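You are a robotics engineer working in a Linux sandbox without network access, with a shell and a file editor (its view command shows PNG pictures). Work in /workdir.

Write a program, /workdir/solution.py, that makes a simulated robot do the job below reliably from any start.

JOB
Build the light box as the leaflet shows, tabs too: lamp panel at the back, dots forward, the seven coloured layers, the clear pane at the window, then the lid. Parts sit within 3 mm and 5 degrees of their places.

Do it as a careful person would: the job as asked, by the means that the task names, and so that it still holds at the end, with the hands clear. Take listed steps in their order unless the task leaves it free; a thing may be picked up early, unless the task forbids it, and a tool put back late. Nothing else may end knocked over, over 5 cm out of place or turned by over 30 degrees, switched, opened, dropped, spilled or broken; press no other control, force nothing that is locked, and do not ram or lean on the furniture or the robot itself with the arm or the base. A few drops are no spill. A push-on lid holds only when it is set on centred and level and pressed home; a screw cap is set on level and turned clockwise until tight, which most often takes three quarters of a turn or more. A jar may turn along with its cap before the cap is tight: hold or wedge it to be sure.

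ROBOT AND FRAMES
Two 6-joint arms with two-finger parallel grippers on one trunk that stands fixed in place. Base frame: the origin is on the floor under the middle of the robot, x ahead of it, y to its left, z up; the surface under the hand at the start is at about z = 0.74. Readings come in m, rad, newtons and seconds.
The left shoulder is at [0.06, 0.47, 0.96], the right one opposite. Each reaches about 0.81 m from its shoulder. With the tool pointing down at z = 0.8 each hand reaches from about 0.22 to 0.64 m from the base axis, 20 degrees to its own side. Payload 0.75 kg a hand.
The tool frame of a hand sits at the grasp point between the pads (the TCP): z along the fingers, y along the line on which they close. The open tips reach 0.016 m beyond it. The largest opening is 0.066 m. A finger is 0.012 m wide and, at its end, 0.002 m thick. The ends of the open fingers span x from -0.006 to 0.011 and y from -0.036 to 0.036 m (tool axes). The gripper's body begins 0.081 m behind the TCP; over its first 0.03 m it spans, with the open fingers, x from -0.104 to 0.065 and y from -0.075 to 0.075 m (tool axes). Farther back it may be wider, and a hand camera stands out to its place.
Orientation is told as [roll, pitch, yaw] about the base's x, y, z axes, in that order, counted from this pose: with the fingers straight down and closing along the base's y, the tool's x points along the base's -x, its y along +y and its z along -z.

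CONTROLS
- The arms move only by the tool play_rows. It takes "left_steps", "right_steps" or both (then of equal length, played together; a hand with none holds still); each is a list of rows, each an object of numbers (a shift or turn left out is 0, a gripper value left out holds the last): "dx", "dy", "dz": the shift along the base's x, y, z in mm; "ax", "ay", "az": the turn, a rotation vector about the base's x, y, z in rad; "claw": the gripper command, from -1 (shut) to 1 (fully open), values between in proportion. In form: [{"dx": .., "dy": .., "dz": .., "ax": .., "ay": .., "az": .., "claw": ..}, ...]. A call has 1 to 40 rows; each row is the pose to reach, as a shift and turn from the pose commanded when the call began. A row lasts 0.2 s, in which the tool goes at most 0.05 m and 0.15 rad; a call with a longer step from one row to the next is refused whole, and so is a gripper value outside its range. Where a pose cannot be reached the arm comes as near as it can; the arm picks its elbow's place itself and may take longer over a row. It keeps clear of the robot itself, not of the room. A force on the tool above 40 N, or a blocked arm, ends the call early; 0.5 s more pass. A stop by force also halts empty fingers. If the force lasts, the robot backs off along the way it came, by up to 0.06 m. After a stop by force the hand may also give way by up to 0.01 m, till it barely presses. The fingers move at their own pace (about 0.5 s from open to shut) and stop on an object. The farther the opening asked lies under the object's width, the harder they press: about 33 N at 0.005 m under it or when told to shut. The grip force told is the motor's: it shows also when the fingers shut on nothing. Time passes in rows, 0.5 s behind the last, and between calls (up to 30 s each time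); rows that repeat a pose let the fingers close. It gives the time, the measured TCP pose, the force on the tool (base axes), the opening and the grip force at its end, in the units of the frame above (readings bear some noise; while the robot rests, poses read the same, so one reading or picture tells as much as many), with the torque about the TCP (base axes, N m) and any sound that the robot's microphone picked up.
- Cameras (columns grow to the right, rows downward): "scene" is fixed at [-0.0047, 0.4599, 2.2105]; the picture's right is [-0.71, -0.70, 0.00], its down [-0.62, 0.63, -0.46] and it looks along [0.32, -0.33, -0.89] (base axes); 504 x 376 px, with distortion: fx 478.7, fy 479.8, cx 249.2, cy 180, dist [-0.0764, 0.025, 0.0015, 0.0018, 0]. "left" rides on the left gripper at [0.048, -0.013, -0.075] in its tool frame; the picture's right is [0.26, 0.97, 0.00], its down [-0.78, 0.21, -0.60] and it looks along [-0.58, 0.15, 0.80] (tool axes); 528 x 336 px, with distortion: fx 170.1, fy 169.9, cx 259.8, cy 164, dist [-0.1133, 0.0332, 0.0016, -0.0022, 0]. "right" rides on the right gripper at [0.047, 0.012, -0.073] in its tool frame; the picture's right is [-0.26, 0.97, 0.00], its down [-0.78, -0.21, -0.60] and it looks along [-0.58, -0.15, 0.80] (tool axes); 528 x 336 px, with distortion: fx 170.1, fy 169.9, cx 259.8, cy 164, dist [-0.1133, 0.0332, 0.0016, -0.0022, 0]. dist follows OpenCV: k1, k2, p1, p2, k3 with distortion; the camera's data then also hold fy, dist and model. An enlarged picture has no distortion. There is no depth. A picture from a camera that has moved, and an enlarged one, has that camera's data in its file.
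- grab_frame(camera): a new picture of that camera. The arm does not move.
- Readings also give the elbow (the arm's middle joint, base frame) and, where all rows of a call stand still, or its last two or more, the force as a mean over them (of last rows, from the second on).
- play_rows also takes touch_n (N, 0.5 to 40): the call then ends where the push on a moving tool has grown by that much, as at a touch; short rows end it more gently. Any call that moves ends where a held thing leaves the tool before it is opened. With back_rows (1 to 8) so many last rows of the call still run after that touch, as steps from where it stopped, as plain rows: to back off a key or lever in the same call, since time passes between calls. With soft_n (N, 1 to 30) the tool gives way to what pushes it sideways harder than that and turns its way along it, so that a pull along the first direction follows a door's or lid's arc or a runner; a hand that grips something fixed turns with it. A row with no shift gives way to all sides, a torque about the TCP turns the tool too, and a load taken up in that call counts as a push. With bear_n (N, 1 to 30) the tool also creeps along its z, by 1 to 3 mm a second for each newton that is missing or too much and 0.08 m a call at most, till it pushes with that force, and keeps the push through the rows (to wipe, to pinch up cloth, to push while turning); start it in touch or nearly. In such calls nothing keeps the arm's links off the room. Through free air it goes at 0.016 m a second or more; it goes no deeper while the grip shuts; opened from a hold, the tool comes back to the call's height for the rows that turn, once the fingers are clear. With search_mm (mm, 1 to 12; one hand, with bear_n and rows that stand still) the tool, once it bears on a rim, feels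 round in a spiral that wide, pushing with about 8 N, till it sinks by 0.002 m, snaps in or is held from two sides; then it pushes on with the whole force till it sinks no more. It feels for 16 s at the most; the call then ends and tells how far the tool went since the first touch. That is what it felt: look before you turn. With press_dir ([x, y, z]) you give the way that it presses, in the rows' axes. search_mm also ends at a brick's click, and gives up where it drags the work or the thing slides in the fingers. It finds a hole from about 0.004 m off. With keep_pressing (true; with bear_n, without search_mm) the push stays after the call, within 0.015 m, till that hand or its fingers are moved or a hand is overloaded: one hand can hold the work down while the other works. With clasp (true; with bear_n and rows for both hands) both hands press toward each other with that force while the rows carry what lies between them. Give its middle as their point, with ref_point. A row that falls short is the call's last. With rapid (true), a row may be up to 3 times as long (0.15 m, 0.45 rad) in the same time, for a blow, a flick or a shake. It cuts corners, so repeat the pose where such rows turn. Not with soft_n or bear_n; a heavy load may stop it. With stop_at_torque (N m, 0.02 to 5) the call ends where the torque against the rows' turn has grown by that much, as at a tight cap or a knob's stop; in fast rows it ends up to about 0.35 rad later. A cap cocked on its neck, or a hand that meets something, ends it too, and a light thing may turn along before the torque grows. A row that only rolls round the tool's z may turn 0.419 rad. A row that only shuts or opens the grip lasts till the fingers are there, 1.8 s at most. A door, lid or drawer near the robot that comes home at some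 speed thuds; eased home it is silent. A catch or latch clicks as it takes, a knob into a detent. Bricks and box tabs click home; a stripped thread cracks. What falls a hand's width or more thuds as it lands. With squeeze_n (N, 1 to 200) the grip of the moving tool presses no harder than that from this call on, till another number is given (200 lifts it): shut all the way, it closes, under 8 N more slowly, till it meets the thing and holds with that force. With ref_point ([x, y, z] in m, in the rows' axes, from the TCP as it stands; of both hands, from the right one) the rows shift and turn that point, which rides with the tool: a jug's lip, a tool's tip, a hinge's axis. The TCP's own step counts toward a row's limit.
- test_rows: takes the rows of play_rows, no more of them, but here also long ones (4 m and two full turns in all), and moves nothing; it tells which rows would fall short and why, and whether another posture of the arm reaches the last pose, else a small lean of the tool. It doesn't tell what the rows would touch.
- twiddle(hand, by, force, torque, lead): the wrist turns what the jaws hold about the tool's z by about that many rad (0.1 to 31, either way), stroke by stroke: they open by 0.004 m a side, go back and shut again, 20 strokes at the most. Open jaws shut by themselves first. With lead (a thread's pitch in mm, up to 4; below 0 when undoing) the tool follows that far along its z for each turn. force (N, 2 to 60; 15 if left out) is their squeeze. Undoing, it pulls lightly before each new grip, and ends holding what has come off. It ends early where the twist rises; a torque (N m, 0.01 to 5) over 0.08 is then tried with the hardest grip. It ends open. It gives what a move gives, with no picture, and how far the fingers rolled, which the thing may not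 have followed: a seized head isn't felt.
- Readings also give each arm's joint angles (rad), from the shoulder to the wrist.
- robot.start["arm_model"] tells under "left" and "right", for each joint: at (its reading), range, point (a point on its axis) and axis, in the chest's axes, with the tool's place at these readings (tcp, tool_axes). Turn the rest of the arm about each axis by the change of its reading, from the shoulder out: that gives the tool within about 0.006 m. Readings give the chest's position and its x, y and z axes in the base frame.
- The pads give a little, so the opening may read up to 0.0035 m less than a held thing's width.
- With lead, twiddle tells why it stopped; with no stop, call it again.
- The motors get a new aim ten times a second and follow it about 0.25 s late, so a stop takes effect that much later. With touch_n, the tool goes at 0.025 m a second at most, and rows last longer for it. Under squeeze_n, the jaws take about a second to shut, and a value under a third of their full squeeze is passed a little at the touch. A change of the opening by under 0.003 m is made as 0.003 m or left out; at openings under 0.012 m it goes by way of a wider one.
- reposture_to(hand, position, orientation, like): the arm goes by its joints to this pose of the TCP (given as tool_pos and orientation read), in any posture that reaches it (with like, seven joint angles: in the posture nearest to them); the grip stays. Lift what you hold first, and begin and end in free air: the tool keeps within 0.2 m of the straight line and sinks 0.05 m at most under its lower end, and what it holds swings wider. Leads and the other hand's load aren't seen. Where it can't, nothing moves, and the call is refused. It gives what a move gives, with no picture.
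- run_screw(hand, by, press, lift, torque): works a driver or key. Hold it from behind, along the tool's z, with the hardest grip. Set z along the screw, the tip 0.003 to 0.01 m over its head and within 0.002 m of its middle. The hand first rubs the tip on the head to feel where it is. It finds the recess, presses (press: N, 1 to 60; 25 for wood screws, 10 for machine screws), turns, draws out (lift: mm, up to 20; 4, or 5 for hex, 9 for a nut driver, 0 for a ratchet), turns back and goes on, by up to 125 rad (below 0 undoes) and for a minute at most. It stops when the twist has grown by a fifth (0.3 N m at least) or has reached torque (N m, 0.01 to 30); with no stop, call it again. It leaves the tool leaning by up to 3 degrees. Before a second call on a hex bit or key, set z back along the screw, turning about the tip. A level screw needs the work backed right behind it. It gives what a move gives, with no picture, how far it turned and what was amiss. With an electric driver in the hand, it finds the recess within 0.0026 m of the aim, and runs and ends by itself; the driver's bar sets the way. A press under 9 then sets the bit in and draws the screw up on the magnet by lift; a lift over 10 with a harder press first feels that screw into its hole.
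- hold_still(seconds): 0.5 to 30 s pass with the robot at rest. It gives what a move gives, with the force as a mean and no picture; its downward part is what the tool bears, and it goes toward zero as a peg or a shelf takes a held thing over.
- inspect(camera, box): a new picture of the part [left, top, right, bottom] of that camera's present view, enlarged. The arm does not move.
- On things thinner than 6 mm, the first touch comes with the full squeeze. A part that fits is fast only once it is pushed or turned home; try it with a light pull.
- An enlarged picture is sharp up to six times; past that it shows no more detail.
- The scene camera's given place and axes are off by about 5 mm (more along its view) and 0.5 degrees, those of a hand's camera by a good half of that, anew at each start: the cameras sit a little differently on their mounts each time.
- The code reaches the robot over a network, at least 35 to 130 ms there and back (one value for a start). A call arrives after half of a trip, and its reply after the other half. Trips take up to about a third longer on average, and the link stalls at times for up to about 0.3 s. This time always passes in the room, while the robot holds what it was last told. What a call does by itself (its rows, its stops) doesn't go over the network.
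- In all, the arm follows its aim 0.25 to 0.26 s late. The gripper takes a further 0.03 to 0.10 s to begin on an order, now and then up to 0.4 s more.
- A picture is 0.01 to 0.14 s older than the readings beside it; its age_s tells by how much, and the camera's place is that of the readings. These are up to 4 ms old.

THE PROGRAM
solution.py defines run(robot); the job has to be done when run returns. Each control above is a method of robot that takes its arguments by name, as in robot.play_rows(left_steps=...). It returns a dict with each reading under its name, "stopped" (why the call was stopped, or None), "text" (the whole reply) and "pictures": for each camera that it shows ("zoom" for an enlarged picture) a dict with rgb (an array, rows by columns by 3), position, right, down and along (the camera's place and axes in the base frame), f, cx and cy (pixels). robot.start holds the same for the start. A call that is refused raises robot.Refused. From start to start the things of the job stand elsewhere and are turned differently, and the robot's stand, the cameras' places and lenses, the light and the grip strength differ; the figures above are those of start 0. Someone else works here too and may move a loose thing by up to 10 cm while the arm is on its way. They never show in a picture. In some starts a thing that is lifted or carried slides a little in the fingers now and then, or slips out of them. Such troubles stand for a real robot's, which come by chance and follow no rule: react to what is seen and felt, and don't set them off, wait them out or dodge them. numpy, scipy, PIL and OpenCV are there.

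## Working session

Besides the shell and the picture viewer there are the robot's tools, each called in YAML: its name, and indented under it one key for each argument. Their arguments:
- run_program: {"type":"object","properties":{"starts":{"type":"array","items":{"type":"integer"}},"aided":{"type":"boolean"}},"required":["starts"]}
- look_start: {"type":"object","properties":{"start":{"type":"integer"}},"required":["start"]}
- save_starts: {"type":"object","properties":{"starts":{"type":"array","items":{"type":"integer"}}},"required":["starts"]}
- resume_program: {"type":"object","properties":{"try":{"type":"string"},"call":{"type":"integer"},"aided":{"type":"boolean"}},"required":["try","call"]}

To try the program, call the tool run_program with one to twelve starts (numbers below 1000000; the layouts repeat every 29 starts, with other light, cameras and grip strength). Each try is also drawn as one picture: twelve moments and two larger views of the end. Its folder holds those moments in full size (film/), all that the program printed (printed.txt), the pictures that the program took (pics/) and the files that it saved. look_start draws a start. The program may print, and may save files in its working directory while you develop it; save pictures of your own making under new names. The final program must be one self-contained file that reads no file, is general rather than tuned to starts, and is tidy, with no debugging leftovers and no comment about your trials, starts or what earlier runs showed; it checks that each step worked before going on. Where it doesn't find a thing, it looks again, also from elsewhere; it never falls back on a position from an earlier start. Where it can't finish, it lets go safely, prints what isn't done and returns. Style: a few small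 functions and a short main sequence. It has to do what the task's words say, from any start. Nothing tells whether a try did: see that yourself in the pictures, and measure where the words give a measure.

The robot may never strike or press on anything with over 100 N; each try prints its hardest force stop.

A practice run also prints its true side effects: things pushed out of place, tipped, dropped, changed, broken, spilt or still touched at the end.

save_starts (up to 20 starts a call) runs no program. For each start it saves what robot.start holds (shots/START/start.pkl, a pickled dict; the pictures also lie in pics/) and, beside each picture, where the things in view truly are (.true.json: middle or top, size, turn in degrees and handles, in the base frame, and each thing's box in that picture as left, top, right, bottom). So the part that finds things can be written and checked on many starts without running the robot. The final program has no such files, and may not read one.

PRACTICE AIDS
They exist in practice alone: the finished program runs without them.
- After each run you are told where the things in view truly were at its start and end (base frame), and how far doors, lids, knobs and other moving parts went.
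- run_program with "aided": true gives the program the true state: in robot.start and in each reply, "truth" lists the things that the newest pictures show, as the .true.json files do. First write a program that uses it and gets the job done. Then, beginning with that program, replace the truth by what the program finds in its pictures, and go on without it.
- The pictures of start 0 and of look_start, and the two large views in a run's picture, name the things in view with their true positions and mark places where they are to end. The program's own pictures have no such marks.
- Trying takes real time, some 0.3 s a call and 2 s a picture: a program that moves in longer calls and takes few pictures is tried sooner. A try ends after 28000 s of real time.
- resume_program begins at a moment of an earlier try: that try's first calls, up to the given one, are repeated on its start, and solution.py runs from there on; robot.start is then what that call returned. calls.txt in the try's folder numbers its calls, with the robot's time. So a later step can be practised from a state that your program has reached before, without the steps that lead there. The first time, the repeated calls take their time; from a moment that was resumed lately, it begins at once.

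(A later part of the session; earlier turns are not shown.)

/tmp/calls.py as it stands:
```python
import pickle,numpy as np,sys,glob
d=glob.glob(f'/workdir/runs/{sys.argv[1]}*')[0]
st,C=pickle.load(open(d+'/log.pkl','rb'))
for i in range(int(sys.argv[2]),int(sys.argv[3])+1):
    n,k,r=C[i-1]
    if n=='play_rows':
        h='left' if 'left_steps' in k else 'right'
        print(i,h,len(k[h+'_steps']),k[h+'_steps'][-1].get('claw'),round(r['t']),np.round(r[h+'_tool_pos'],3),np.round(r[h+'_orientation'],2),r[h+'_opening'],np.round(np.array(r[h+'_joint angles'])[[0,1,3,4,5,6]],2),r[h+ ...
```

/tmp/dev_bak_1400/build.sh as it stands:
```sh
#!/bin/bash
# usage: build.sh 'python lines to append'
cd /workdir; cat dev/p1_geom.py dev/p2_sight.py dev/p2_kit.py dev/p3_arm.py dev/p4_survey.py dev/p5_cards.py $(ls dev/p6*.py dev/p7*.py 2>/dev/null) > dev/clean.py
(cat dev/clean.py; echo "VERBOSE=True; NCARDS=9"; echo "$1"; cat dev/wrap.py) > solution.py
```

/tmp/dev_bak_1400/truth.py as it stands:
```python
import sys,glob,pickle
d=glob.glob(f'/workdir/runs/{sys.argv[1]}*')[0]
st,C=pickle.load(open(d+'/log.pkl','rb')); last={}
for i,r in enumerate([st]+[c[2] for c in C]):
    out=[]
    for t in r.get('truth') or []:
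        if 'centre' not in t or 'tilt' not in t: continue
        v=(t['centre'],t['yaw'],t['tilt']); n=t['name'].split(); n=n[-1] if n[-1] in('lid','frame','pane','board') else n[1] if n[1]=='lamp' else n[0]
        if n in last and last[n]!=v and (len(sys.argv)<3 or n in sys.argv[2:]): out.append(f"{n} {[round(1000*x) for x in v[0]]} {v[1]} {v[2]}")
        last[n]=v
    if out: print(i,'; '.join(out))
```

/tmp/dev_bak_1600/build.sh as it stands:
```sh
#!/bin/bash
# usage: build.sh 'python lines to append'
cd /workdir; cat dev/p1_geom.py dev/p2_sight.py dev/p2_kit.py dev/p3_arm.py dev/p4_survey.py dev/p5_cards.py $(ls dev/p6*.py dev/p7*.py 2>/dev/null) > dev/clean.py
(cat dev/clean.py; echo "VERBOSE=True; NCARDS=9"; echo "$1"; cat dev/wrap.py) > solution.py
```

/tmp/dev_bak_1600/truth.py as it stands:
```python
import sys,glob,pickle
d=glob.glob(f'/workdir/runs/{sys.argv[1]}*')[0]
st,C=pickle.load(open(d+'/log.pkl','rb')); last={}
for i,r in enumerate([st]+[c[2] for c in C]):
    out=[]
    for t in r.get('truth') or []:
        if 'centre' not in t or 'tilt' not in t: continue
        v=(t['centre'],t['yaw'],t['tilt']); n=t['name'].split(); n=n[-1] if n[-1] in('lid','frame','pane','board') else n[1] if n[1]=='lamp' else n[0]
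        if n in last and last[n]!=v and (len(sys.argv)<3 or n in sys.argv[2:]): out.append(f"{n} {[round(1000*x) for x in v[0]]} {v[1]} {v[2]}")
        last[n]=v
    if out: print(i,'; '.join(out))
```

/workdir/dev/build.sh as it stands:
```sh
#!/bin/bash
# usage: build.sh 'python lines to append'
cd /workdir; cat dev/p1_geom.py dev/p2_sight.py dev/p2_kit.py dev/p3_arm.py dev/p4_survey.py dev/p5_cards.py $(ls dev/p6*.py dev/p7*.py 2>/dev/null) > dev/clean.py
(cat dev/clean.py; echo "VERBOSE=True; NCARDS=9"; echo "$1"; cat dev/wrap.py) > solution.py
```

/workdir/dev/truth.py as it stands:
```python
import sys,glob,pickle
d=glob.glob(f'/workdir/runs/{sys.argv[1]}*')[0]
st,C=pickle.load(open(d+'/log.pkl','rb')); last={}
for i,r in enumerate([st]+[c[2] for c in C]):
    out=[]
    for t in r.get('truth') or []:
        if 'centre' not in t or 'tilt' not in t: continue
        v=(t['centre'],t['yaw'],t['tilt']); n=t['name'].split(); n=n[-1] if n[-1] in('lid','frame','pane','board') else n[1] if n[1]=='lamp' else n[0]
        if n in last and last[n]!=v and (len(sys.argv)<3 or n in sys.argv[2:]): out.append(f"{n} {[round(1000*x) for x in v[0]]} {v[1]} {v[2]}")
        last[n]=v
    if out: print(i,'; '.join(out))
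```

run_program:
  starts: [201,202,221,207,254]
  aided: true

```text
start 201: the program ran to its end; ended at 942 s after 640 calls; force stops 0; side effects: none; picture: runs/044_start201/film.png
truly, at the start (base frame, m): clear pane middle [0.432, -0.175, 0.801], turned -90.0 degrees; purple landscape layer middle [0.492, 0.235, 0.801], turned -90.0 degrees; blue landscape layer middle [0.465, -0.175, 0.801], turned -90.0 degrees; teal landscape layer middle [0.452, 0.235, 0.801], turned -90.0 degrees; green landscape layer middle [0.502, -0.175, 0.801], turned -90.0 degrees; yellow landscape layer middle [0.572, 0.235, 0.801], turned -90.0 degrees; orange landscape layer middle [0.532, 0.235, 0.801], turned -90.0 degrees; pink landscape layer middle [0.537, -0.175, 0.801], turned -90.0 degrees; white lamp panel middle [0.612, 0.235, 0.801], turned -90.0 degrees; wooden light box lid middle [0.661, -0.109, 0.776], turned 111.0 degrees; white light box frame middle [0.495, 0.03, 0.794], turned -90.0 degrees; slate project board middle [0.565, 0.03, 0.755], turned -90.0 degrees; teal box lid flap middle [0.6, 0.914, 0.741], turned to 0.0 degrees (shut 90.0, open 0.0)
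truly, at the end (base frame, m): clear pane middle [0.451, 0.029, 0.809], turned -90.0 degrees; purple landscape layer middle [0.461, 0.03, 0.809], turned -90.0 degrees; blue landscape layer middle [0.472, 0.029, 0.809], turned -90.0 degrees; teal landscape layer middle [0.483, 0.03, 0.809], turned -90.0 degrees; yellow landscape layer middle [0.505, 0.029, 0.809], turned -90.0 degrees; orange landscape layer middle [0.516, 0.03, 0.809], turned -90.0 degrees; wooden light box lid middle [0.495, 0.029, 0.861], turned 90.0 degrees
truly, parts that move: teal box lid flap turns from 90 (shut) to 0 (open) degrees: 0 at the start, 0 to 0 on the way, 0 at the end
Trouble: fuzz at 142 card 3 check_grip<_run_code
Trouble: fuzz at 362 card 6 look<hand_over
Trouble: fuzz at 436 card 7 check_rack<pick_card
The light box is built.
cpu 83 t 942.2 calls 640 pics 245

start 202: the program ran to its end; ended at 839 s after 588 calls; force stops 0; side effects: none; picture: runs/044_start202/film.png
truly, at the start (base frame, m): clear pane middle [0.432, -0.175, 0.801], turned -90.0 degrees; purple landscape layer middle [0.492, 0.235, 0.801], turned -90.0 degrees; blue landscape layer middle [0.465, -0.175, 0.801], turned -90.0 degrees; teal landscape layer middle [0.452, 0.235, 0.801], turned -90.0 degrees; green landscape layer middle [0.502, -0.175, 0.801], turned -90.0 degrees; yellow landscape layer middle [0.572, 0.235, 0.801], turned -90.0 degrees; orange landscape layer middle [0.532, 0.235, 0.801], turned -90.0 degrees; pink landscape layer middle [0.537, -0.175, 0.801], turned -90.0 degrees; white lamp panel middle [0.612, 0.235, 0.801], turned -90.0 degrees; wooden light box lid middle [0.668, -0.156, 0.776], turned 95.0 degrees; white light box frame middle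 [0.495, 0.03, 0.794], turned -90.0 degrees; slate project board middle [0.565, 0.03, 0.755], turned -90.0 degrees; teal box lid flap middle [0.6, 0.914, 0.741], turned to 0.0 degrees (shut 90.0, open 0.0)
truly, at the end (base frame, m): clear pane middle [0.451, 0.029, 0.809], turned -90.0 degrees; purple landscape layer middle [0.462, 0.03, 0.809], turned -90.0 degrees; teal landscape layer middle [0.484, 0.03, 0.809], turned -90.0 degrees; wooden light box lid middle [0.495, 0.03, 0.861], turned 90.0 degrees
truly, parts that move: teal box lid flap turns from 90 (shut) to 0 (open) degrees: 0 at the start, 0 to 0 on the way, 0 at the end
Trouble: fuzz at 17 card 0 check_rack<pick_card
Trouble: fuzz at 56 card 0 track<bring<ease_in<insert_card
Trouble: the right camera does not show the pink layer where it should be
Trouble: fuzz at 314 card 4 track<bring<insert_card
Trouble: fuzz at 571 card 9 sits<check_seat
The light box is built.
cpu 86 t 839.1 calls 588 pics 237

start 221: the program ran to its end; ended at 1082 s after 729 calls; force stops 0; side effects: none; picture: runs/044_start221/film.png
truly, at the start (base frame, m): clear pane middle [0.432, -0.275, 0.801], turned -90.0 degrees; purple landscape layer middle [0.492, 0.135, 0.801], turned -90.0 degrees; blue landscape layer middle [0.465, -0.275, 0.801], turned -90.0 degrees; teal landscape layer middle [0.452, 0.135, 0.801], turned -90.0 degrees; green landscape layer middle [0.502, -0.275, 0.801], turned -90.0 degrees; yellow landscape layer middle [0.572, 0.135, 0.801], turned -90.0 degrees; orange landscape layer middle [0.532, 0.135, 0.801], turned -90.0 degrees; pink landscape layer middle [0.537, -0.275, 0.801], turned -90.0 degrees; white lamp panel middle [0.612, 0.135, 0.801], turned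 -90.0 degrees; wooden light box lid middle [0.656, -0.165, 0.776], turned 13.0 degrees; white light box frame middle [0.495, -0.07, 0.794], turned -90.0 degrees; slate project board middle [0.565, -0.07, 0.755], turned -90.0 degrees
truly, at the end (base frame, m): clear pane middle [0.45, -0.07, 0.809], turned -90.0 degrees; purple landscape layer middle [0.462, -0.07, 0.809], turned -90.0 degrees; blue landscape layer middle [0.473, -0.07, 0.809], turned -90.0 degrees; teal landscape layer middle [0.483, -0.07, 0.809], turned -90.0 degrees; green landscape layer middle [0.494, -0.069, 0.809], turned -90.0 degrees; yellow landscape layer middle [0.506, -0.07, 0.809], turned -90.0 degrees; orange landscape layer middle [0.516, -0.069, 0.809], turned -90.0 degrees; pink landscape layer middle [0.528, -0.07, 0.809], turned -90.0 degrees; white lamp panel middle [0.538, -0.07, 0.809], turned -90.0 degrees; wooden light box lid middle [0.494, -0.071, 0.861], turned 90.0 degrees
Trouble: fuzz at 162 card 2 look<hand_over
Trouble: fuzz at 412 card 6 check_rack<pick_card
Trouble: fuzz at 453 card 6 look<hand_over
Trouble: fuzz at 675 card 9 track<bring<ease_in<put_lid_on
The light box is built.
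cpu 104 t 1082.4 calls 729 pics 277

start 207: the program ran to its end; ended at 793 s after 561 calls; force stops 0; side effects: none; picture: runs/044_start207/film.png
truly, at the start (base frame, m): clear pane middle [0.432, -0.175, 0.801], turned -90.0 degrees; purple landscape layer middle [0.492, 0.235, 0.801], turned -90.0 degrees; blue landscape layer middle [0.465, -0.175, 0.801], turned -90.0 degrees; teal landscape layer middle [0.452, 0.235, 0.801], turned -90.0 degrees; green landscape layer middle [0.502, -0.175, 0.801], turned -90.0 degrees; yellow landscape layer middle [0.572, 0.235, 0.801], turned -90.0 degrees; orange landscape layer middle [0.532, 0.235, 0.801], turned -90.0 degrees; pink landscape layer middle [0.537, -0.175, 0.801], turned -90.0 degrees; white lamp panel middle [0.612, 0.235, 0.801], turned -90.0 degrees; wooden light box lid middle [0.672, -0.085, 0.776], turned -175.0 degrees; white light box frame middle [0.495, 0.03, 0.794], turned -90.0 degrees; slate project board middle [0.565, 0.03, 0.755], turned -90.0 degrees
truly, at the end (base frame, m): clear pane middle [0.45, 0.029, 0.809], turned -90.0 degrees; purple landscape layer middle [0.462, 0.03, 0.809], turned -90.0 degrees; teal landscape layer middle [0.484, 0.03, 0.809], turned -90.0 degrees; orange landscape layer middle [0.516, 0.03, 0.809], turned -90.0 degrees; wooden light box lid middle [0.494, 0.03, 0.861], turned 90.0 degrees
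Trouble: fuzz at 34 card 0 look<hand_over
Trouble: fuzz at 200 card 3 look<hand_over
Trouble: fuzz at 502 card 9 overview<find_lid<pick_lid
The light box is built.
cpu 79 t 792.6 calls 561 pics 220

start 254: the program ran to its end; ended at 1008 s after 689 calls; force stops 0; side effects: none; picture: runs/044_start254/film.png
truly, at the start (base frame, m): clear pane middle [0.432, -0.275, 0.801], turned -90.0 degrees; purple landscape layer middle [0.492, 0.135, 0.801], turned -90.0 degrees; blue landscape layer middle [0.465, -0.275, 0.801], turned -90.0 degrees; teal landscape layer middle [0.452, 0.135, 0.801], turned -90.0 degrees; green landscape layer middle [0.502, -0.275, 0.801], turned -90.0 degrees; yellow landscape layer middle [0.572, 0.135, 0.801], turned -90.0 degrees; orange landscape layer middle [0.532, 0.135, 0.801], turned -90.0 degrees; pink landscape layer middle [0.537, -0.275, 0.801], turned -90.0 degrees; white lamp panel middle [0.612, 0.135, 0.801], turned -90.0 degrees; wooden light box lid middle [0.648, -0.235, 0.776], turned -80.0 degrees; white light box frame middle [0.495, -0.07, 0.794], turned -90.0 degrees; slate project board middle [0.565, -0.07, 0.755], turned -90.0 degrees
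truly, at the end (base frame, m): clear pane middle [0.451, -0.069, 0.809], turned -90.0 degrees; purple landscape layer middle [0.462, -0.07, 0.809], turned -90.0 degrees; blue landscape layer middle [0.473, -0.069, 0.809], turned -90.0 degrees; teal landscape layer middle [0.484, -0.07, 0.809], turned -90.0 degrees; yellow landscape layer middle [0.506, -0.07, 0.809], turned -90.0 degrees; orange landscape layer middle [0.517, -0.07, 0.809], turned -90.0 degrees; white lamp panel middle [0.538, -0.07, 0.809], turned -90.0 degrees; wooden light box lid middle [0.495, -0.069, 0.861], turned -90.0 degrees
Trouble: fuzz at 113 card 1 track<bring<insert_card
Trouble: fuzz at 271 card 4 track<bring<ease_in<insert_card
Trouble: the right camera does not show the blue layer where it should be
Trouble: fuzz at 494 card 7 look<hand_over
Trouble: fuzz at 632 card 9 overview<find_lid<pick_lid
The light box is built.
cpu 97 t 1007.5 calls 689 pics 263
```

```bash
cd /workdir; cp -r dev /tmp/dev_bak_1730; dev/build.sh "VERBOSE=False"; python -c "import solution"; cat dev/sumry.py | head -30
```

```text
"""sumry.py RUNPREFIX: per run, troubles and final true state relative to the frame"""
import sys,glob,pickle,numpy as np,re,os
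for d in sorted(glob.glob(f'/workdir/runs/{sys.argv[1]}*')):
    if not os.path.exists(d+'/notes.txt'): continue
    N=open(d+'/notes.txt').read().splitlines()
    print(os.path.basename(d),'held',sum('held' in l for l in N),'seated',sum('seated True' in l for l in N),'caught',[int(l[1:l.index(']')]) for l in N if 'CAUGHT' in l],'poor',[int(l[1:l.index(']')]) for l in N if 'poor' in l][:12])
    for l in N:
        if 'TROUBLE' in l or 'refound' in l: print('    ',l[:130])
```

run_program:
  starts: [208,209,210,211,212,213,214,215,216,217,218,219]
  aided: true

```text
start 208: the program ran to its end; ended at 498 s after 390 calls; force stops 0; side effects: none; picture: runs/045_start208/film.png
truly, at the start (base frame, m): clear pane middle [0.432, -0.175, 0.801], turned -90.0 degrees; purple landscape layer middle [0.492, 0.235, 0.801], turned -90.0 degrees; blue landscape layer middle [0.465, -0.175, 0.801], turned -90.0 degrees; teal landscape layer middle [0.452, 0.235, 0.801], turned -90.0 degrees; green landscape layer middle [0.502, -0.175, 0.801], turned -90.0 degrees; yellow landscape layer middle [0.572, 0.235, 0.801], turned -90.0 degrees; orange landscape layer middle [0.532, 0.235, 0.801], turned -90.0 degrees; pink landscape layer middle [0.537, -0.175, 0.801], turned -90.0 degrees; white lamp panel middle [0.612, 0.235, 0.801], turned -90.0 degrees; wooden light box lid middle [0.665, -0.102, 0.776], turned 34.0 degrees; white light box frame middle [0.495, 0.03, 0.794], turned -90.0 degrees; slate project board middle [0.565, 0.03, 0.755], turned -90.0 degrees
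truly, at the end (base frame, m): clear pane middle [0.451, 0.03, 0.809], turned -90.0 degrees; purple landscape layer middle [0.462, 0.03, 0.809], turned -90.0 degrees; blue landscape layer middle [0.473, 0.03, 0.809], turned -90.0 degrees; teal landscape layer middle [0.484, 0.03, 0.809], turned -90.0 degrees; green landscape layer middle [0.495, 0.03, 0.809], turned -90.0 degrees; yellow landscape layer middle [0.506, 0.03, 0.809], turned -90.0 degrees; orange landscape layer middle [0.517, 0.03, 0.809], turned -90.0 degrees; white lamp panel middle [0.539, 0.03, 0.809], turned -90.0 degrees; wooden light box lid middle [0.495, 0.03, 0.861], turned 90.0 degrees
The light box is built.
cpu 51 t 497.6 calls 390 pics 164

start 209: the program ran to its end; ended at 489 s after 386 calls; force stops 0; side effects: none; picture: runs/045_start209/film.png
truly, at the start (base frame, m): clear pane middle [0.432, -0.175, 0.801], turned -90.0 degrees; purple landscape layer middle [0.492, 0.235, 0.801], turned -90.0 degrees; blue landscape layer middle [0.465, -0.175, 0.801], turned -90.0 degrees; teal landscape layer middle [0.452, 0.235, 0.801], turned -90.0 degrees; green landscape layer middle [0.502, -0.175, 0.801], turned -90.0 degrees; yellow landscape layer middle [0.572, 0.235, 0.801], turned -90.0 degrees; orange landscape layer middle [0.532, 0.235, 0.801], turned -90.0 degrees; pink landscape layer middle [0.537, -0.175, 0.801], turned -90.0 degrees; white lamp panel middle [0.612, 0.235, 0.801], turned -90.0 degrees; wooden light box lid middle [0.649, -0.174, 0.776], turned 28.0 degrees; white light box frame middle [0.495, 0.03, 0.794], turned -90.0 degrees; slate project board middle [0.565, 0.03, 0.755], turned -90.0 degrees; teal box lid flap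 middle [0.6, 0.914, 0.741], turned to 0.0 degrees (shut 90.0, open 0.0); teal box right lid wing middle [0.501, 1.005, 0.741], turned to 0.0 degrees (shut 90.0, open 0.0)
truly, at the end (base frame, m): clear pane middle [0.451, 0.03, 0.809], turned -90.0 degrees; purple landscape layer middle [0.462, 0.03, 0.809], turned -90.0 degrees; teal landscape layer middle [0.484, 0.03, 0.809], turned -90.0 degrees; wooden light box lid middle [0.494, 0.031, 0.861], turned 90.0 degrees
truly, parts that move: teal box lid flap turns from 90 (shut) to 0 (open) degrees: 0 at the start, 0 to 0 on the way, 0 at the end; teal box right lid wing turns from 90 (shut) to 0 (open) degrees: 0 at the start, 0 to 0 on the way, 0 at the end
The light box is built.
cpu 55 t 489.1 calls 386 pics 168

start 210: the program ran to its end; ended at 527 s after 390 calls; force stops 0; side effects: none; picture: runs/045_start210/film.png
truly, at the start (base frame, m): clear pane middle [0.432, -0.175, 0.801], turned -90.0 degrees; purple landscape layer middle [0.492, 0.235, 0.801], turned -90.0 degrees; blue landscape layer middle [0.465, -0.175, 0.801], turned -90.0 degrees; teal landscape layer middle [0.452, 0.235, 0.801], turned -90.0 degrees; green landscape layer middle [0.502, -0.175, 0.801], turned -90.0 degrees; yellow landscape layer middle [0.572, 0.235, 0.801], turned -90.0 degrees; orange landscape layer middle [0.532, 0.235, 0.801], turned -90.0 degrees; pink landscape layer middle [0.537, -0.175, 0.801], turned -90.0 degrees; white lamp panel middle [0.612, 0.235, 0.801], turned -90.0 degrees; wooden light box lid middle [0.657, -0.121, 0.776], turned -178.0 degrees; white light box frame middle [0.495, 0.03, 0.794], turned -90.0 degrees; slate project board middle [0.565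, 0.03, 0.755], turned -90.0 degrees
truly, at the end (base frame, m): clear pane middle [0.451, 0.03, 0.809], turned -90.0 degrees; purple landscape layer middle [0.462, 0.03, 0.809], turned -90.0 degrees; blue landscape layer middle [0.473, 0.03, 0.809], turned -90.0 degrees; teal landscape layer middle [0.484, 0.031, 0.809], turned -90.0 degrees; green landscape layer middle [0.495, 0.03, 0.809], turned -90.0 degrees; yellow landscape layer middle [0.506, 0.03, 0.809], turned -90.0 degrees; orange landscape layer middle [0.517, 0.03, 0.809], turned -90.0 degrees; pink landscape layer middle [0.528, 0.031, 0.809], turned -90.0 degrees; white lamp panel middle [0.539, 0.03, 0.809], turned -90.0 degrees; wooden light box lid middle [0.496, 0.03, 0.861], turned -90.0 degrees
The light box is built.
cpu 55 t 526.9 calls 390 pics 169

start 211: the program ran to its end; ended at 579 s after 436 calls; force stops 0; side effects: none; picture: runs/045_start211/film.png
truly, at the start (base frame, m): clear pane middle [0.432, -0.175, 0.801], turned -90.0 degrees; purple landscape layer middle [0.492, 0.235, 0.801], turned -90.0 degrees; blue landscape layer middle [0.465, -0.175, 0.801], turned -90.0 degrees; teal landscape layer middle [0.452, 0.235, 0.801], turned -90.0 degrees; green landscape layer middle [0.502, -0.175, 0.801], turned -90.0 degrees; yellow landscape layer middle [0.572, 0.235, 0.801], turned -90.0 degrees; orange landscape layer middle [0.532, 0.235, 0.801], turned -90.0 degrees; pink landscape layer middle [0.537, -0.175, 0.801], turned -90.0 degrees; white lamp panel middle [0.612, 0.235, 0.801], turned -90.0 degrees; wooden light box lid middle [0.659, -0.172, 0.776], turned -102.0 degrees; white light box frame middle [0.495, 0.03, 0.794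], turned -90.0 degrees; slate project board middle [0.565, 0.03, 0.755], turned -90.0 degrees
truly, at the end (base frame, m): clear pane middle [0.451, 0.03, 0.809], turned -90.0 degrees; purple landscape layer middle [0.462, 0.03, 0.809], turned -90.0 degrees; blue landscape layer middle [0.473, 0.03, 0.809], turned -90.0 degrees; teal landscape layer middle [0.483, 0.03, 0.809], turned -90.0 degrees; green landscape layer middle [0.495, 0.03, 0.809], turned -90.0 degrees; yellow landscape layer middle [0.506, 0.03, 0.809], turned -90.0 degrees; orange landscape layer middle [0.517, 0.03, 0.809], turned -90.0 degrees; pink landscape layer middle [0.528, 0.03, 0.809], turned -90.0 degrees; white lamp panel middle [0.539, 0.03, 0.809], turned -90.0 degrees; wooden light box lid middle [0.495, 0.03, 0.861], turned -90.0 degrees
The light box is built.
cpu 67 t 579.0 calls 436 pics 202

start 212: the program ran to its end; ended at 514 s after 377 calls; force stops 0; side effects: none; picture: runs/045_start212/film.png
truly, at the start (base frame, m): clear pane middle [0.432, -0.175, 0.801], turned -90.0 degrees; purple landscape layer middle [0.492, 0.235, 0.801], turned -90.0 degrees; blue landscape layer middle [0.465, -0.175, 0.801], turned -90.0 degrees; teal landscape layer middle [0.452, 0.235, 0.801], turned -90.0 degrees; green landscape layer middle [0.502, -0.175, 0.801], turned -90.0 degrees; yellow landscape layer middle [0.572, 0.235, 0.801], turned -90.0 degrees; orange landscape layer middle [0.532, 0.235, 0.801], turned -90.0 degrees; pink landscape layer middle [0.537, -0.175, 0.801], turned -90.0 degrees; white lamp panel middle [0.612, 0.235, 0.801], turned -90.0 degrees; wooden light box lid middle [0.623, -0.169, 0.776], turned -81.0 degrees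; white light box frame middle [0.495, 0.03, 0.794], turned -90.0 degrees; slate project board middle [0.565, 0.03, 0.755], turned -90.0 degrees
truly, at the end (base frame, m): clear pane middle [0.451, 0.03, 0.809], turned -90.0 degrees; purple landscape layer middle [0.462, 0.03, 0.809], turned -90.0 degrees; teal landscape layer middle [0.484, 0.03, 0.809], turned -90.0 degrees; yellow landscape layer middle [0.506, 0.029, 0.809], turned -90.0 degrees; orange landscape layer middle [0.517, 0.029, 0.809], turned -90.0 degrees; white lamp panel middle [0.539, 0.03, 0.809], turned -90.0 degrees; wooden light box lid middle [0.495, 0.031, 0.861], turned -90.0 degrees
The light box is built.
cpu 51 t 513.6 calls 377 pics 162

start 213: the program ran to its end; ended at 502 s after 370 calls; force stops 0; side effects: none; picture: runs/045_start213/film.png
truly, at the start (base frame, m): clear pane middle [0.432, -0.175, 0.801], turned -90.0 degrees; purple landscape layer middle [0.492, 0.235, 0.801], turned -90.0 degrees; blue landscape layer middle [0.465, -0.175, 0.801], turned -90.0 degrees; teal landscape layer middle [0.452, 0.235, 0.801], turned -90.0 degrees; green landscape layer middle [0.502, -0.175, 0.801], turned -90.0 degrees; yellow landscape layer middle [0.572, 0.235, 0.801], turned -90.0 degrees; orange landscape layer middle [0.532, 0.235, 0.801], turned -90.0 degrees; pink landscape layer middle [0.537, -0.175, 0.801], turned -90.0 degrees; white lamp panel middle [0.612, 0.235, 0.801], turned -90.0 degrees; wooden light box lid middle [0.663, -0.155, 0.776], turned -144.0 degrees; white light box frame middle [0.495, 0.03, 0.794], turned -90.0 degrees; slate project board middle [0.565, 0.03, 0.755], turned -90.0 degrees; teal box lid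 flap middle [0.6, 0.914, 0.741], turned to 0.0 degrees (shut 90.0, open 0.0)
truly, at the end (base frame, m): clear pane middle [0.451, 0.03, 0.809], turned -90.0 degrees; purple landscape layer middle [0.462, 0.03, 0.809], turned -90.0 degrees; teal landscape layer middle [0.484, 0.031, 0.809], turned -90.0 degrees; wooden light box lid middle [0.495, 0.031, 0.861], turned -90.0 degrees
truly, parts that move: teal box lid flap turns from 90 (shut) to 0 (open) degrees: 0 at the start, 0 to 0 on the way, 0 at the end
The light box is built.
cpu 50 t 501.6 calls 370 pics 157

start 214: the program ran to its end; ended at 507 s after 380 calls; force stops 0; side effects: none; picture: runs/045_start214/film.png
truly, at the start (base frame, m): clear pane middle [0.432, -0.175, 0.801], turned -90.0 degrees; purple landscape layer middle [0.492, 0.235, 0.801], turned -90.0 degrees; blue landscape layer middle [0.465, -0.175, 0.801], turned -90.0 degrees; teal landscape layer middle [0.452, 0.235, 0.801], turned -90.0 degrees; green landscape layer middle [0.502, -0.175, 0.801], turned -90.0 degrees; yellow landscape layer middle [0.572, 0.235, 0.801], turned -90.0 degrees; orange landscape layer middle [0.532, 0.235, 0.801], turned -90.0 degrees; pink landscape layer middle [0.537, -0.175, 0.801], turned -90.0 degrees; white lamp panel middle [0.612, 0.235, 0.801], turned -90.0 degrees; wooden light box lid middle [0.66, -0.16, 0.776], turned 137.0 degrees; white light box frame middle [0.495, 0.03, 0.794], turned -90.0 degrees; teal box lid flap middle [0.6, 0.914, 0.741], turned to 0.0 degrees (shut 90.0, open 0.0); teal box right lid wing middle [0.501, 1.005, 0.741], turned to 0.0 degrees (shut 90.0, open 0.0)
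truly, at the end (base frame, m): clear pane middle [0.451, 0.03, 0.809], turned -90.0 degrees; purple landscape layer middle [0.462, 0.029, 0.809], turned -90.0 degrees; teal landscape layer middle [0.484, 0.03, 0.809], turned -90.0 degrees; orange landscape layer middle [0.517, 0.03, 0.809], turned -90.0 degrees; wooden light box lid middle [0.496, 0.03, 0.861], turned 90.0 degrees
truly, parts that move: teal box lid flap turns from 90 (shut) to 0 (open) degrees: 0 at the start, 0 to 0 on the way, 0 at the end; teal box right lid wing turns from 90 (shut) to 0 (open) degrees: 0 at the start, 0 to 0 on the way, 0 at the end
The light box is built.
cpu 50 t 506.9 calls 380 pics 162

start 215: the program ran to its end; ended at 646 s after 437 calls; force stops 0; side effects: none; picture: runs/045_start215/film.png
truly, at the start (base frame, m): clear pane middle [0.432, -0.175, 0.801], turned -90.0 degrees; purple landscape layer middle [0.492, 0.235, 0.801], turned -90.0 degrees; blue landscape layer middle [0.465, -0.175, 0.801], turned -90.0 degrees; teal landscape layer middle [0.452, 0.235, 0.801], turned -90.0 degrees; green landscape layer middle [0.502, -0.175, 0.801], turned -90.0 degrees; yellow landscape layer middle [0.572, 0.235, 0.801], turned -90.0 degrees; orange landscape layer middle [0.532, 0.235, 0.801], turned -90.0 degrees; pink landscape layer middle [0.537, -0.175, 0.801], turned -90.0 degrees; white lamp panel middle [0.612, 0.235, 0.801], turned -90.0 degrees; wooden light box lid middle [0.633, -0.085, 0.776], turned 88.0 degrees; white light box frame middle [0.495, 0.03, 0.794], turned -90.0 degrees; teal box lid flap middle [0.6, 0.914, 0.741], turned to 0.0 degrees (shut 90.0, open 0.0)
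truly, at the end (base frame, m): clear pane middle [0.451, 0.03, 0.809], turned -90.0 degrees; purple landscape layer middle [0.461, 0.031, 0.809], turned -90.0 degrees; teal landscape layer middle [0.484, 0.03, 0.809], turned -90.0 degrees; wooden light box lid middle [0.494, 0.03, 0.861], turned 90.0 degrees
truly, parts that move: teal box lid flap turns from 90 (shut) to 0 (open) degrees: 0 at the start, 0 to 0 on the way, 0 at the end
Trouble: the fingers missed the lamp panel
Trouble: the right camera does not show the blue layer where it should be
The light box is built.
cpu 64 t 645.6 calls 437 pics 179

start 216: the program ran to its end; ended at 478 s after 360 calls; force stops 0; side effects: none; picture: runs/045_start216/film.png
truly, at the start (base frame, m): clear pane middle [0.432, -0.175, 0.801], turned -90.0 degrees; purple landscape layer middle [0.492, 0.235, 0.801], turned -90.0 degrees; blue landscape layer middle [0.465, -0.175, 0.801], turned -90.0 degrees; teal landscape layer middle [0.452, 0.235, 0.801], turned -90.0 degrees; green landscape layer middle [0.502, -0.175, 0.801], turned -90.0 degrees; yellow landscape layer middle [0.572, 0.235, 0.801], turned -90.0 degrees; orange landscape layer middle [0.532, 0.235, 0.801], turned -90.0 degrees; pink landscape layer middle [0.537, -0.175, 0.801], turned -90.0 degrees; white lamp panel middle [0.612, 0.235, 0.801], turned -90.0 degrees; wooden light box lid middle [0.658, -0.136, 0.776], turned 101.0 degrees; white light box frame middle [0.495, 0.03, 0.794], turned -90.0 degrees; teal box lid flap middle [0.6, 0.914, 0.741], turned to 0.0 degrees (shut 90.0, open 0.0); teal box right lid wing middle [0.501, 1.005, 0.741], turned to 0.0 degrees (shut 90.0, open 0.0); slate project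 board middle [0.565, 0.03, 0.755], turned -90.0 degrees
truly, at the end (base frame, m): clear pane middle [0.451, 0.03, 0.809], turned -90.0 degrees; purple landscape layer middle [0.462, 0.03, 0.809], turned -90.0 degrees; blue landscape layer middle [0.473, 0.03, 0.809], turned -90.0 degrees; teal landscape layer middle [0.484, 0.029, 0.809], turned -90.0 degrees; orange landscape layer middle [0.517, 0.03, 0.809], turned -90.0 degrees; wooden light box lid middle [0.496, 0.03, 0.861], turned 90.0 degrees
truly, parts that move: teal box lid flap turns from 90 (shut) to 0 (open) degrees: 0 at the start, 0 to 0 on the way, 0 at the end; teal box right lid wing turns from 90 (shut) to 0 (open) degrees: 0 at the start, 0 to 0 on the way, 0 at the end
The light box is built.
cpu 48 t 477.8 calls 360 pics 151

start 217: the program ran to its end; ended at 492 s after 378 calls; force stops 0; side effects: none; picture: runs/045_start217/film.png
truly, at the start (base frame, m): clear pane middle [0.432, -0.175, 0.801], turned -90.0 degrees; purple landscape layer middle [0.492, 0.235, 0.801], turned -90.0 degrees; blue landscape layer middle [0.465, -0.175, 0.801], turned -90.0 degrees; teal landscape layer middle [0.452, 0.235, 0.801], turned -90.0 degrees; green landscape layer middle [0.502, -0.175, 0.801], turned -90.0 degrees; yellow landscape layer middle [0.572, 0.235, 0.801], turned -90.0 degrees; orange landscape layer middle [0.532, 0.235, 0.801], turned -90.0 degrees; pink landscape layer middle [0.537, -0.175, 0.801], turned -90.0 degrees; white lamp panel middle [0.612, 0.235, 0.801], turned -90.0 degrees; wooden light box lid middle [0.635, -0.175, 0.776], turned -90.0 degrees; white light box frame middle [0.495, 0.03, 0.794], turned -90.0 degrees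; slate project board middle [0.565, 0.03, 0.755], turned -90.0 degrees
truly, at the end (base frame, m): clear pane middle [0.45, 0.03, 0.809], turned -90.0 degrees; purple landscape layer middle [0.462, 0.031, 0.809], turned -90.0 degrees; blue landscape layer middle [0.472, 0.03, 0.809], turned -90.0 degrees; teal landscape layer middle [0.484, 0.03, 0.809], turned -90.0 degrees; yellow landscape layer middle [0.506, 0.03, 0.809], turned -90.0 degrees; orange landscape layer middle [0.517, 0.03, 0.809], turned -90.0 degrees; white lamp panel middle [0.538, 0.03, 0.809], turned -90.0 degrees; wooden light box lid middle [0.495, 0.031, 0.861], turned -90.0 degrees
The light box is built.
cpu 52 t 492.0 calls 378 pics 163

start 218: the program ran to its end; ended at 514 s after 381 calls; force stops 0; side effects: none; picture: runs/045_start218/film.png
truly, at the start (base frame, m): clear pane middle [0.432, -0.175, 0.801], turned -90.0 degrees; purple landscape layer middle [0.492, 0.235, 0.801], turned -90.0 degrees; blue landscape layer middle [0.465, -0.175, 0.801], turned -90.0 degrees; teal landscape layer middle [0.452, 0.235, 0.801], turned -90.0 degrees; green landscape layer middle [0.502, -0.175, 0.801], turned -90.0 degrees; yellow landscape layer middle [0.572, 0.235, 0.801], turned -90.0 degrees; orange landscape layer middle [0.532, 0.235, 0.801], turned -90.0 degrees; pink landscape layer middle [0.537, -0.175, 0.801], turned -90.0 degrees; white lamp panel middle [0.612, 0.235, 0.801], turned -90.0 degrees; wooden light box lid middle [0.635, -0.175, 0.776], turned -90.0 degrees; white light box frame middle [0.495, 0.03, 0.794], turned -90.0 degrees; slate project board middle [0.565, 0.03, 0.755], turned -90.0 degrees
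truly, at the end (base frame, m): clear pane middle [0.451, 0.03, 0.809], turned -90.0 degrees; purple landscape layer middle [0.462, 0.03, 0.809], turned -90.0 degrees; teal landscape layer middle [0.484, 0.03, 0.809], turned -90.0 degrees; wooden light box lid middle [0.495, 0.031, 0.861], turned -90.0 degrees
The light box is built.
cpu 52 t 514.2 calls 381 pics 162

start 219: the program ran to its end; ended at 490 s after 367 calls; force stops 0; side effects: none; picture: runs/045_start219/film.png
truly, at the start (base frame, m): clear pane middle [0.432, -0.175, 0.801], turned -90.0 degrees; purple landscape layer middle [0.492, 0.235, 0.801], turned -90.0 degrees; blue landscape layer middle [0.465, -0.175, 0.801], turned -90.0 degrees; teal landscape layer middle [0.452, 0.235, 0.801], turned -90.0 degrees; green landscape layer middle [0.502, -0.175, 0.801], turned -90.0 degrees; yellow landscape layer middle [0.572, 0.235, 0.801], turned -90.0 degrees; orange landscape layer middle [0.532, 0.235, 0.801], turned -90.0 degrees; pink landscape layer middle [0.537, -0.175, 0.801], turned -90.0 degrees; white lamp panel middle [0.612, 0.235, 0.801], turned -90.0 degrees; wooden light box lid middle [0.667, -0.171, 0.776], turned -63.0 degrees; white light box frame middle [0.495, 0.03, 0.794], turned -90.0 degrees; slate project board middle [0.565, 0.03, 0.755], turned -90.0 degrees
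truly, at the end (base frame, m): clear pane middle [0.451, 0.03, 0.809], turned -90.0 degrees; purple landscape layer middle [0.462, 0.03, 0.809], turned -90.0 degrees; blue landscape layer middle [0.473, 0.03, 0.809], turned -90.0 degrees; teal landscape layer middle [0.484, 0.03, 0.809], turned -90.0 degrees; green landscape layer middle [0.494, 0.03, 0.809], turned -90.0 degrees; yellow landscape layer middle [0.506, 0.03, 0.809], turned -90.0 degrees; orange landscape layer middle [0.516, 0.03, 0.809], turned -90.0 degrees; white lamp panel middle [0.539, 0.03, 0.809], turned -90.0 degrees; wooden light box lid middle [0.496, 0.031, 0.861], turned -90.0 degrees
The light box is built.
cpu 50 t 489.5 calls 367 pics 155
```

```bash
cd /workdir; python dev/sumry.py 045 | cut -c1-170; python dev/events.py 045; grep -n -B7 TROUBLE runs/045_start215/notes.txt | grep -v -E "poor .* (2.5|6) " | cut -c1-140; python /tmp/calls.py 045_start215 14 24; python dev/truth.py 045_start215 lamp | head -5; grep -c "rack" runs/045_start211/notes.txt; grep "rack" runs/045_start211/notes.txt | sed -n 3,16p | cut -c1-100
```

```text
045_start208 held 48 seated 10 caught [371, 377] poor [102, 329, 329, 329]
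045_start209 held 50 seated 10 caught [] poor [58, 58, 58, 58, 58, 58, 60, 60, 60, 60, 60, 60]
045_start210 held 51 seated 10 caught [] poor [37, 37, 37, 37, 37, 37, 40, 40, 40, 40, 172, 172]
045_start211 held 69 seated 10 caught [123, 132, 183, 375, 381] poor [53, 53, 53, 53, 53, 53, 55, 55, 55, 55, 55, 55]
045_start212 held 50 seated 10 caught [211, 364] poor []
045_start213 held 44 seated 10 caught [] poor []
045_start214 held 49 seated 10 caught [] poor []
045_start215 held 42 seated 10 caught [418, 424] poor [108, 108, 108, 108, 108, 108, 110, 110, 110, 110, 110, 110]
     [41] TROUBLE the fingers missed the lamp panel
     [275] TROUBLE the right camera does not show the blue layer where it should be
045_start216 held 42 seated 10 caught [] poor [52, 52, 52, 52, 52, 52]
045_start217 held 47 seated 10 caught [] poor [199, 199, 199, 199, 199, 199]
045_start218 held 48 seated 10 caught [] poor [195, 195, 195, 195, 195, 195, 318]
045_start219 held 42 seated 10 caught [] poor [57, 57, 57, 57, 57, 57, 164, 164, 164, 164, 164, 164]
045_start210 lid@363 move2 t+12 d14 tilt2
045_start213 yello@122 move1 t+2 d6 tilt9 | lid@351 move2 t+11 d8 tilt1
045_start214 teal@203 move1 t+2 d5 tilt8 | lid@351 move2 t+11 d9 tilt1
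045_start215 white@42 move5 t+34 d2 tilt45
28-[20] rack [-1.3 -2.9 -0.5  1.1  0.2 -2.8] 0.91 0.92
29-[27] grip lamp  True [  10.9   -4.3   18.7   44.8 1420.3  -11.8] [0.36, 0.45, 0.4, 0.37, 0.21, 0.27, 0.22, 0.29, 0.23, 0.48]
30-[30] near lamp  [  17.9   -4.9   19.    55.3 1463.4  -11.8] [-128.3   20.    73.4] 0.29
31-[33] near lamp  [  17.9   -4.9   19.    55.3 1463.4  -11.8] [ 16.3 -54.8  14.9] 0.0
32-[35] near lamp  [  17.8   -5.1   18.8   59.1 1463.   -11.7] [ 12.7 -35.6   4.8] 0.28
33-[37] near lamp  [  17.8   -5.1   18.8   59.1 1463.   -11.7] [ 4.1 -7.2 -8.5] 0.0
34-[39] near lamp  [  17.8   -5.1   18.8   59.1 1463.   -11.7] [ 3.5 -5.9 -5.8] 0.0
35:[41] TROUBLE the fingers missed the lamp panel
--
143-[273] seated True [ 0.1  0.1 -0.3 -3.2 -1.5  0.2] 0.73 [0.1 0.1 0.5]
144-[275]   poor right hand 1 [-1.1  0.2  0.2  2.  -0.1 -1.7] 0.55
145-[275]   poor right hand 1 [-1.1  0.4 -0.   1.8 -0.6 -1.8] 0.53
150:[275] TROUBLE the right camera does not show the blue layer where it should be
15 left 21 0.3 22 [0.594 0.333 0.921] [-0.02 -0.93 -1.49] 0.0428 [-0.04  0.73  1.19  0.96  1.36 -1.83] [0.3042, 0.4811, 1.1439] 
17 left 6 -0.35 24 [0.616 0.321 0.853] [-0.04 -0.92 -1.52] 0.0209 [-0.02  0.94  1.01  0.95  1.35 -1.86] [0.338, 0.475, 1.0881] 
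19 left 5 None 26 [0.616 0.301 0.834] [-0.05 -0.91 -1.51] 0.0209 [ 0.02  0.97  1.02  0.96  1.3  -1.87] [0.3409, 0.4639, 1.08] 
21 left 3 -1.0 28 [0.615 0.301 0.833] [-0.05 -0.91 -1.51] 0.0011 [ 0.02  0.97  1.02  0.96  1.3  -1.87] [0.3421, 0.464, 1.0789] 
22 left 5 None 30 [0.617 0.301 0.865] [-0.04 -0.92 -1.51] 0.0011 [ 0.02  0.93  1.    0.95  1.34 -1.82] [0.3361, 0.465, 1.0921] 
23 left 6 None 32 [0.616 0.301 1.013] [-0.05 -0.92 -1.53] 0.0011 [ 0.02  0.81  0.72  0.92  1.59 -1.5 ] [0.3192, 0.4651, 1.123] 
24 right 8 1.0 34 [0.343 0.002 0.967] [ 0.   -0.88  0.12] 0.0659 [ 1.29  0.48  1.45 -0.96  1.04  1.61] [0.113, -0.2872, 1.1989] 
21 lamp [610, 235, 801] -90.0 0
22 lamp [612, 235, 833] -91.0 1
23 lamp [613, 235, 980] -91.0 1
24 lamp [613, 235, 982] -91.0 1
25 lamp [533, 83, 982] -91.0 1
29
[17] rack [-29.4  34.2  86.1   1.7   3.7  22.1] 0.86 0.78
[19] rack [ 0.2 16.3 16.3 -0.2  3.5 -5.8] 0.85 0.82
[21] rack [-0.8 -1.4 -2.2 -3.9  3.8 -5. ] 0.87 0.86
[53] rack [-27.9 -27.1  89.   17.4  30.1  19.9] 0.81 0.8
[55] rack [ -0.1 -19.1  20.6 -10.1 -11.4   3.3] 0.69 0.78
[57] rack [ 0.3  1.5  0.1 -6.2 -4.4  5.8] 0.7 0.76
[92] rack [-26.2  21.4  91.5 -24.7  41.9  -9.4] 0.91 0.93
[94] rack [ 0.6 18.2 17.  -1.7 -5.3 -2.5] 0.82 0.88
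[96] rack [-0.9 -0.4  2.5  4.2 -0.  -7. ] 0.84 0.89
[155] rack [-30.   23.9  88.   -4.7  -0.6   0.4] 0.89 0.94
[157] rack [ -1.   15.4  17.2   3.8  -0.8 -10.4] 0.82 0.84
[159] rack [-0.4 -0.4  0.1  4.  -2.5 -5.4] 0.86 0.84
[197] rack [-30.6 -23.4  92.9   9.7  17.2  15.2] 0.71 0.71
[199] rack [ -0.  -21.5  17.8  -7.6  -0.7  -0.1] 0.69 0.76
```

```bash
cd /workdir; OLD=1 V=1 python dev/replay.py 045_start215 26 27 30 2>&1 | tail -n 16 | cut -c1-140; python dev/truth.py 045_start215 lamp | sed -n 5,14p; sed -n 36,50p runs/045_start215/notes.txt | cut -c1-150
```

```text
[14]   at [ 507.4 -176.2  748.1    0.3   10.3   -2.9]
[14] find yellow layer 0.96/0.86 0.49/0.81 0.36/0.39
[14]   at [576.2 234.9 748.1   0.3  25.    6. ]
[14] find orange layer 0.94/0.99 0.61/0.71 0.66/0.25
[14]   at [537.  234.9 748.1  -0.   15.8   0.8]
[14] find pink layer 0.98/0.80 0.54/0.76 0.50/0.80
[14]   at [ 542.4 -176.4  748.    -0.5    3.1    8.1]
[14] find lamp panel 0.67/1.00 0.65/0.90 0.28/0.92
[14]   at [618.9 235.  748.    0.1   4.   -0.4]
[14] rack [453.9 235.  748.    0.   -0.   -2.3] 0.82 [1.0, 1.0, 1.0, 0.92, 1.0]
[14] rack [ 445.2 -176.4  748.1   -0.     0.     0.2] 0.74 [0.77, 0.92, 0.92, 0.73]
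[16] rack [-23.3  30.2  86.6 -13.9 -14.   37.5] 0.9 0.92
[18] rack [-0.2 17.9 18.3  1.2  0.2 -6.3] 0.91 0.93
[20] rack [-1.3 -2.9 -0.5  1.1  0.2 -2.8] 0.91 0.92
[27] grip lamp  True [  10.9   -4.3   18.7   44.8 1420.3  -11.8] [0.36, 0.45, 0.4, 0.37, 0.21, 0.27, 0.22, 0.29, 0.23, 0.48]
[30] near lamp  [  17.9   -4.9   19.    55.3 1463.4  -11.8] [-128.3   20.    73.4] 0.29
25 lamp [533, 83, 982] -91.0 1
29 lamp [482, -65, 1014] -88.0 1
31 lamp [501, -56, 1003] -82.0 7
32 lamp [510, -42, 991] -78.0 20
34 lamp [512, -33, 986] -80.0 28
36 lamp [508, -21, 983] -82.0 44
37 lamp [508, -20, 983] -81.0 44
38 lamp [508, -20, 986] -81.0 45
40 lamp [502, -20, 989] -88.0 45
41 lamp [507, -19, 989] -81.0 46
[46] calib right [-0.  0.  0.] 1.0
[47] find frame 0.88/0.28 0.95/0.22 0.91/0.21
[47]   at [763.9  25.  769.6   2.1  10.5 586.4]
[49] find frame 1.19/0.85 0.86/0.22 0.67/0.18
[49]   at [502.5  26.  745.2  -9.1 -13.   -0.1]
[50] frame right [497.7  30.1 748.    0.   -0.   -6.4] 0.88
[54] grip lamp  True [-11.9   1.1   3.5  -8.9 805.6   4. ] [0.6, 0.54, 0.46, 0.49, 0.43, 0.47, 0.48, 0.38, 0.64, 0.86, 0.9, 0.88, 0.36, 0.72]
[57] near lamp  [-12.3  -0.3   2.9  14.7 804.3   0. ] [-123.8   55.    36.9] 0.76
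[60] near lamp  [-12.5  -1.2   2.5   8.7 798.8  12.3] [  1.7 -39.3  14.9] 0.77
[62] near lamp  [-13.2  -1.6   1.8   7.  781.9  11.7] [ -1.8 -19.4   8.2] 0.88
[64] near lamp  [-13.6  -1.8   1.3   4.3 773.5  15.4] [ 0.9  0.  -1.9] 0.89
[66] near lamp  [-13.8  -2.    1.3   3.5 773.7  14.8] [-0.6 -0.8 -1.8] 0.91
[73] near lamp  [   3.5   -1.     2.4    5.2 -563.6    4. ] [-132.8  -13.7  -26.1] 0.97
[76] near lamp  [   2.5   -2.3    1.3    3.9 -578.6    6.2] [-5.3 18.7 30.4] 0.93
[78] near lamp  [   2.4   -2.5    0.9    3.2 -584.6    3.5] [ 0.  15.5 21.4] 0.91
```

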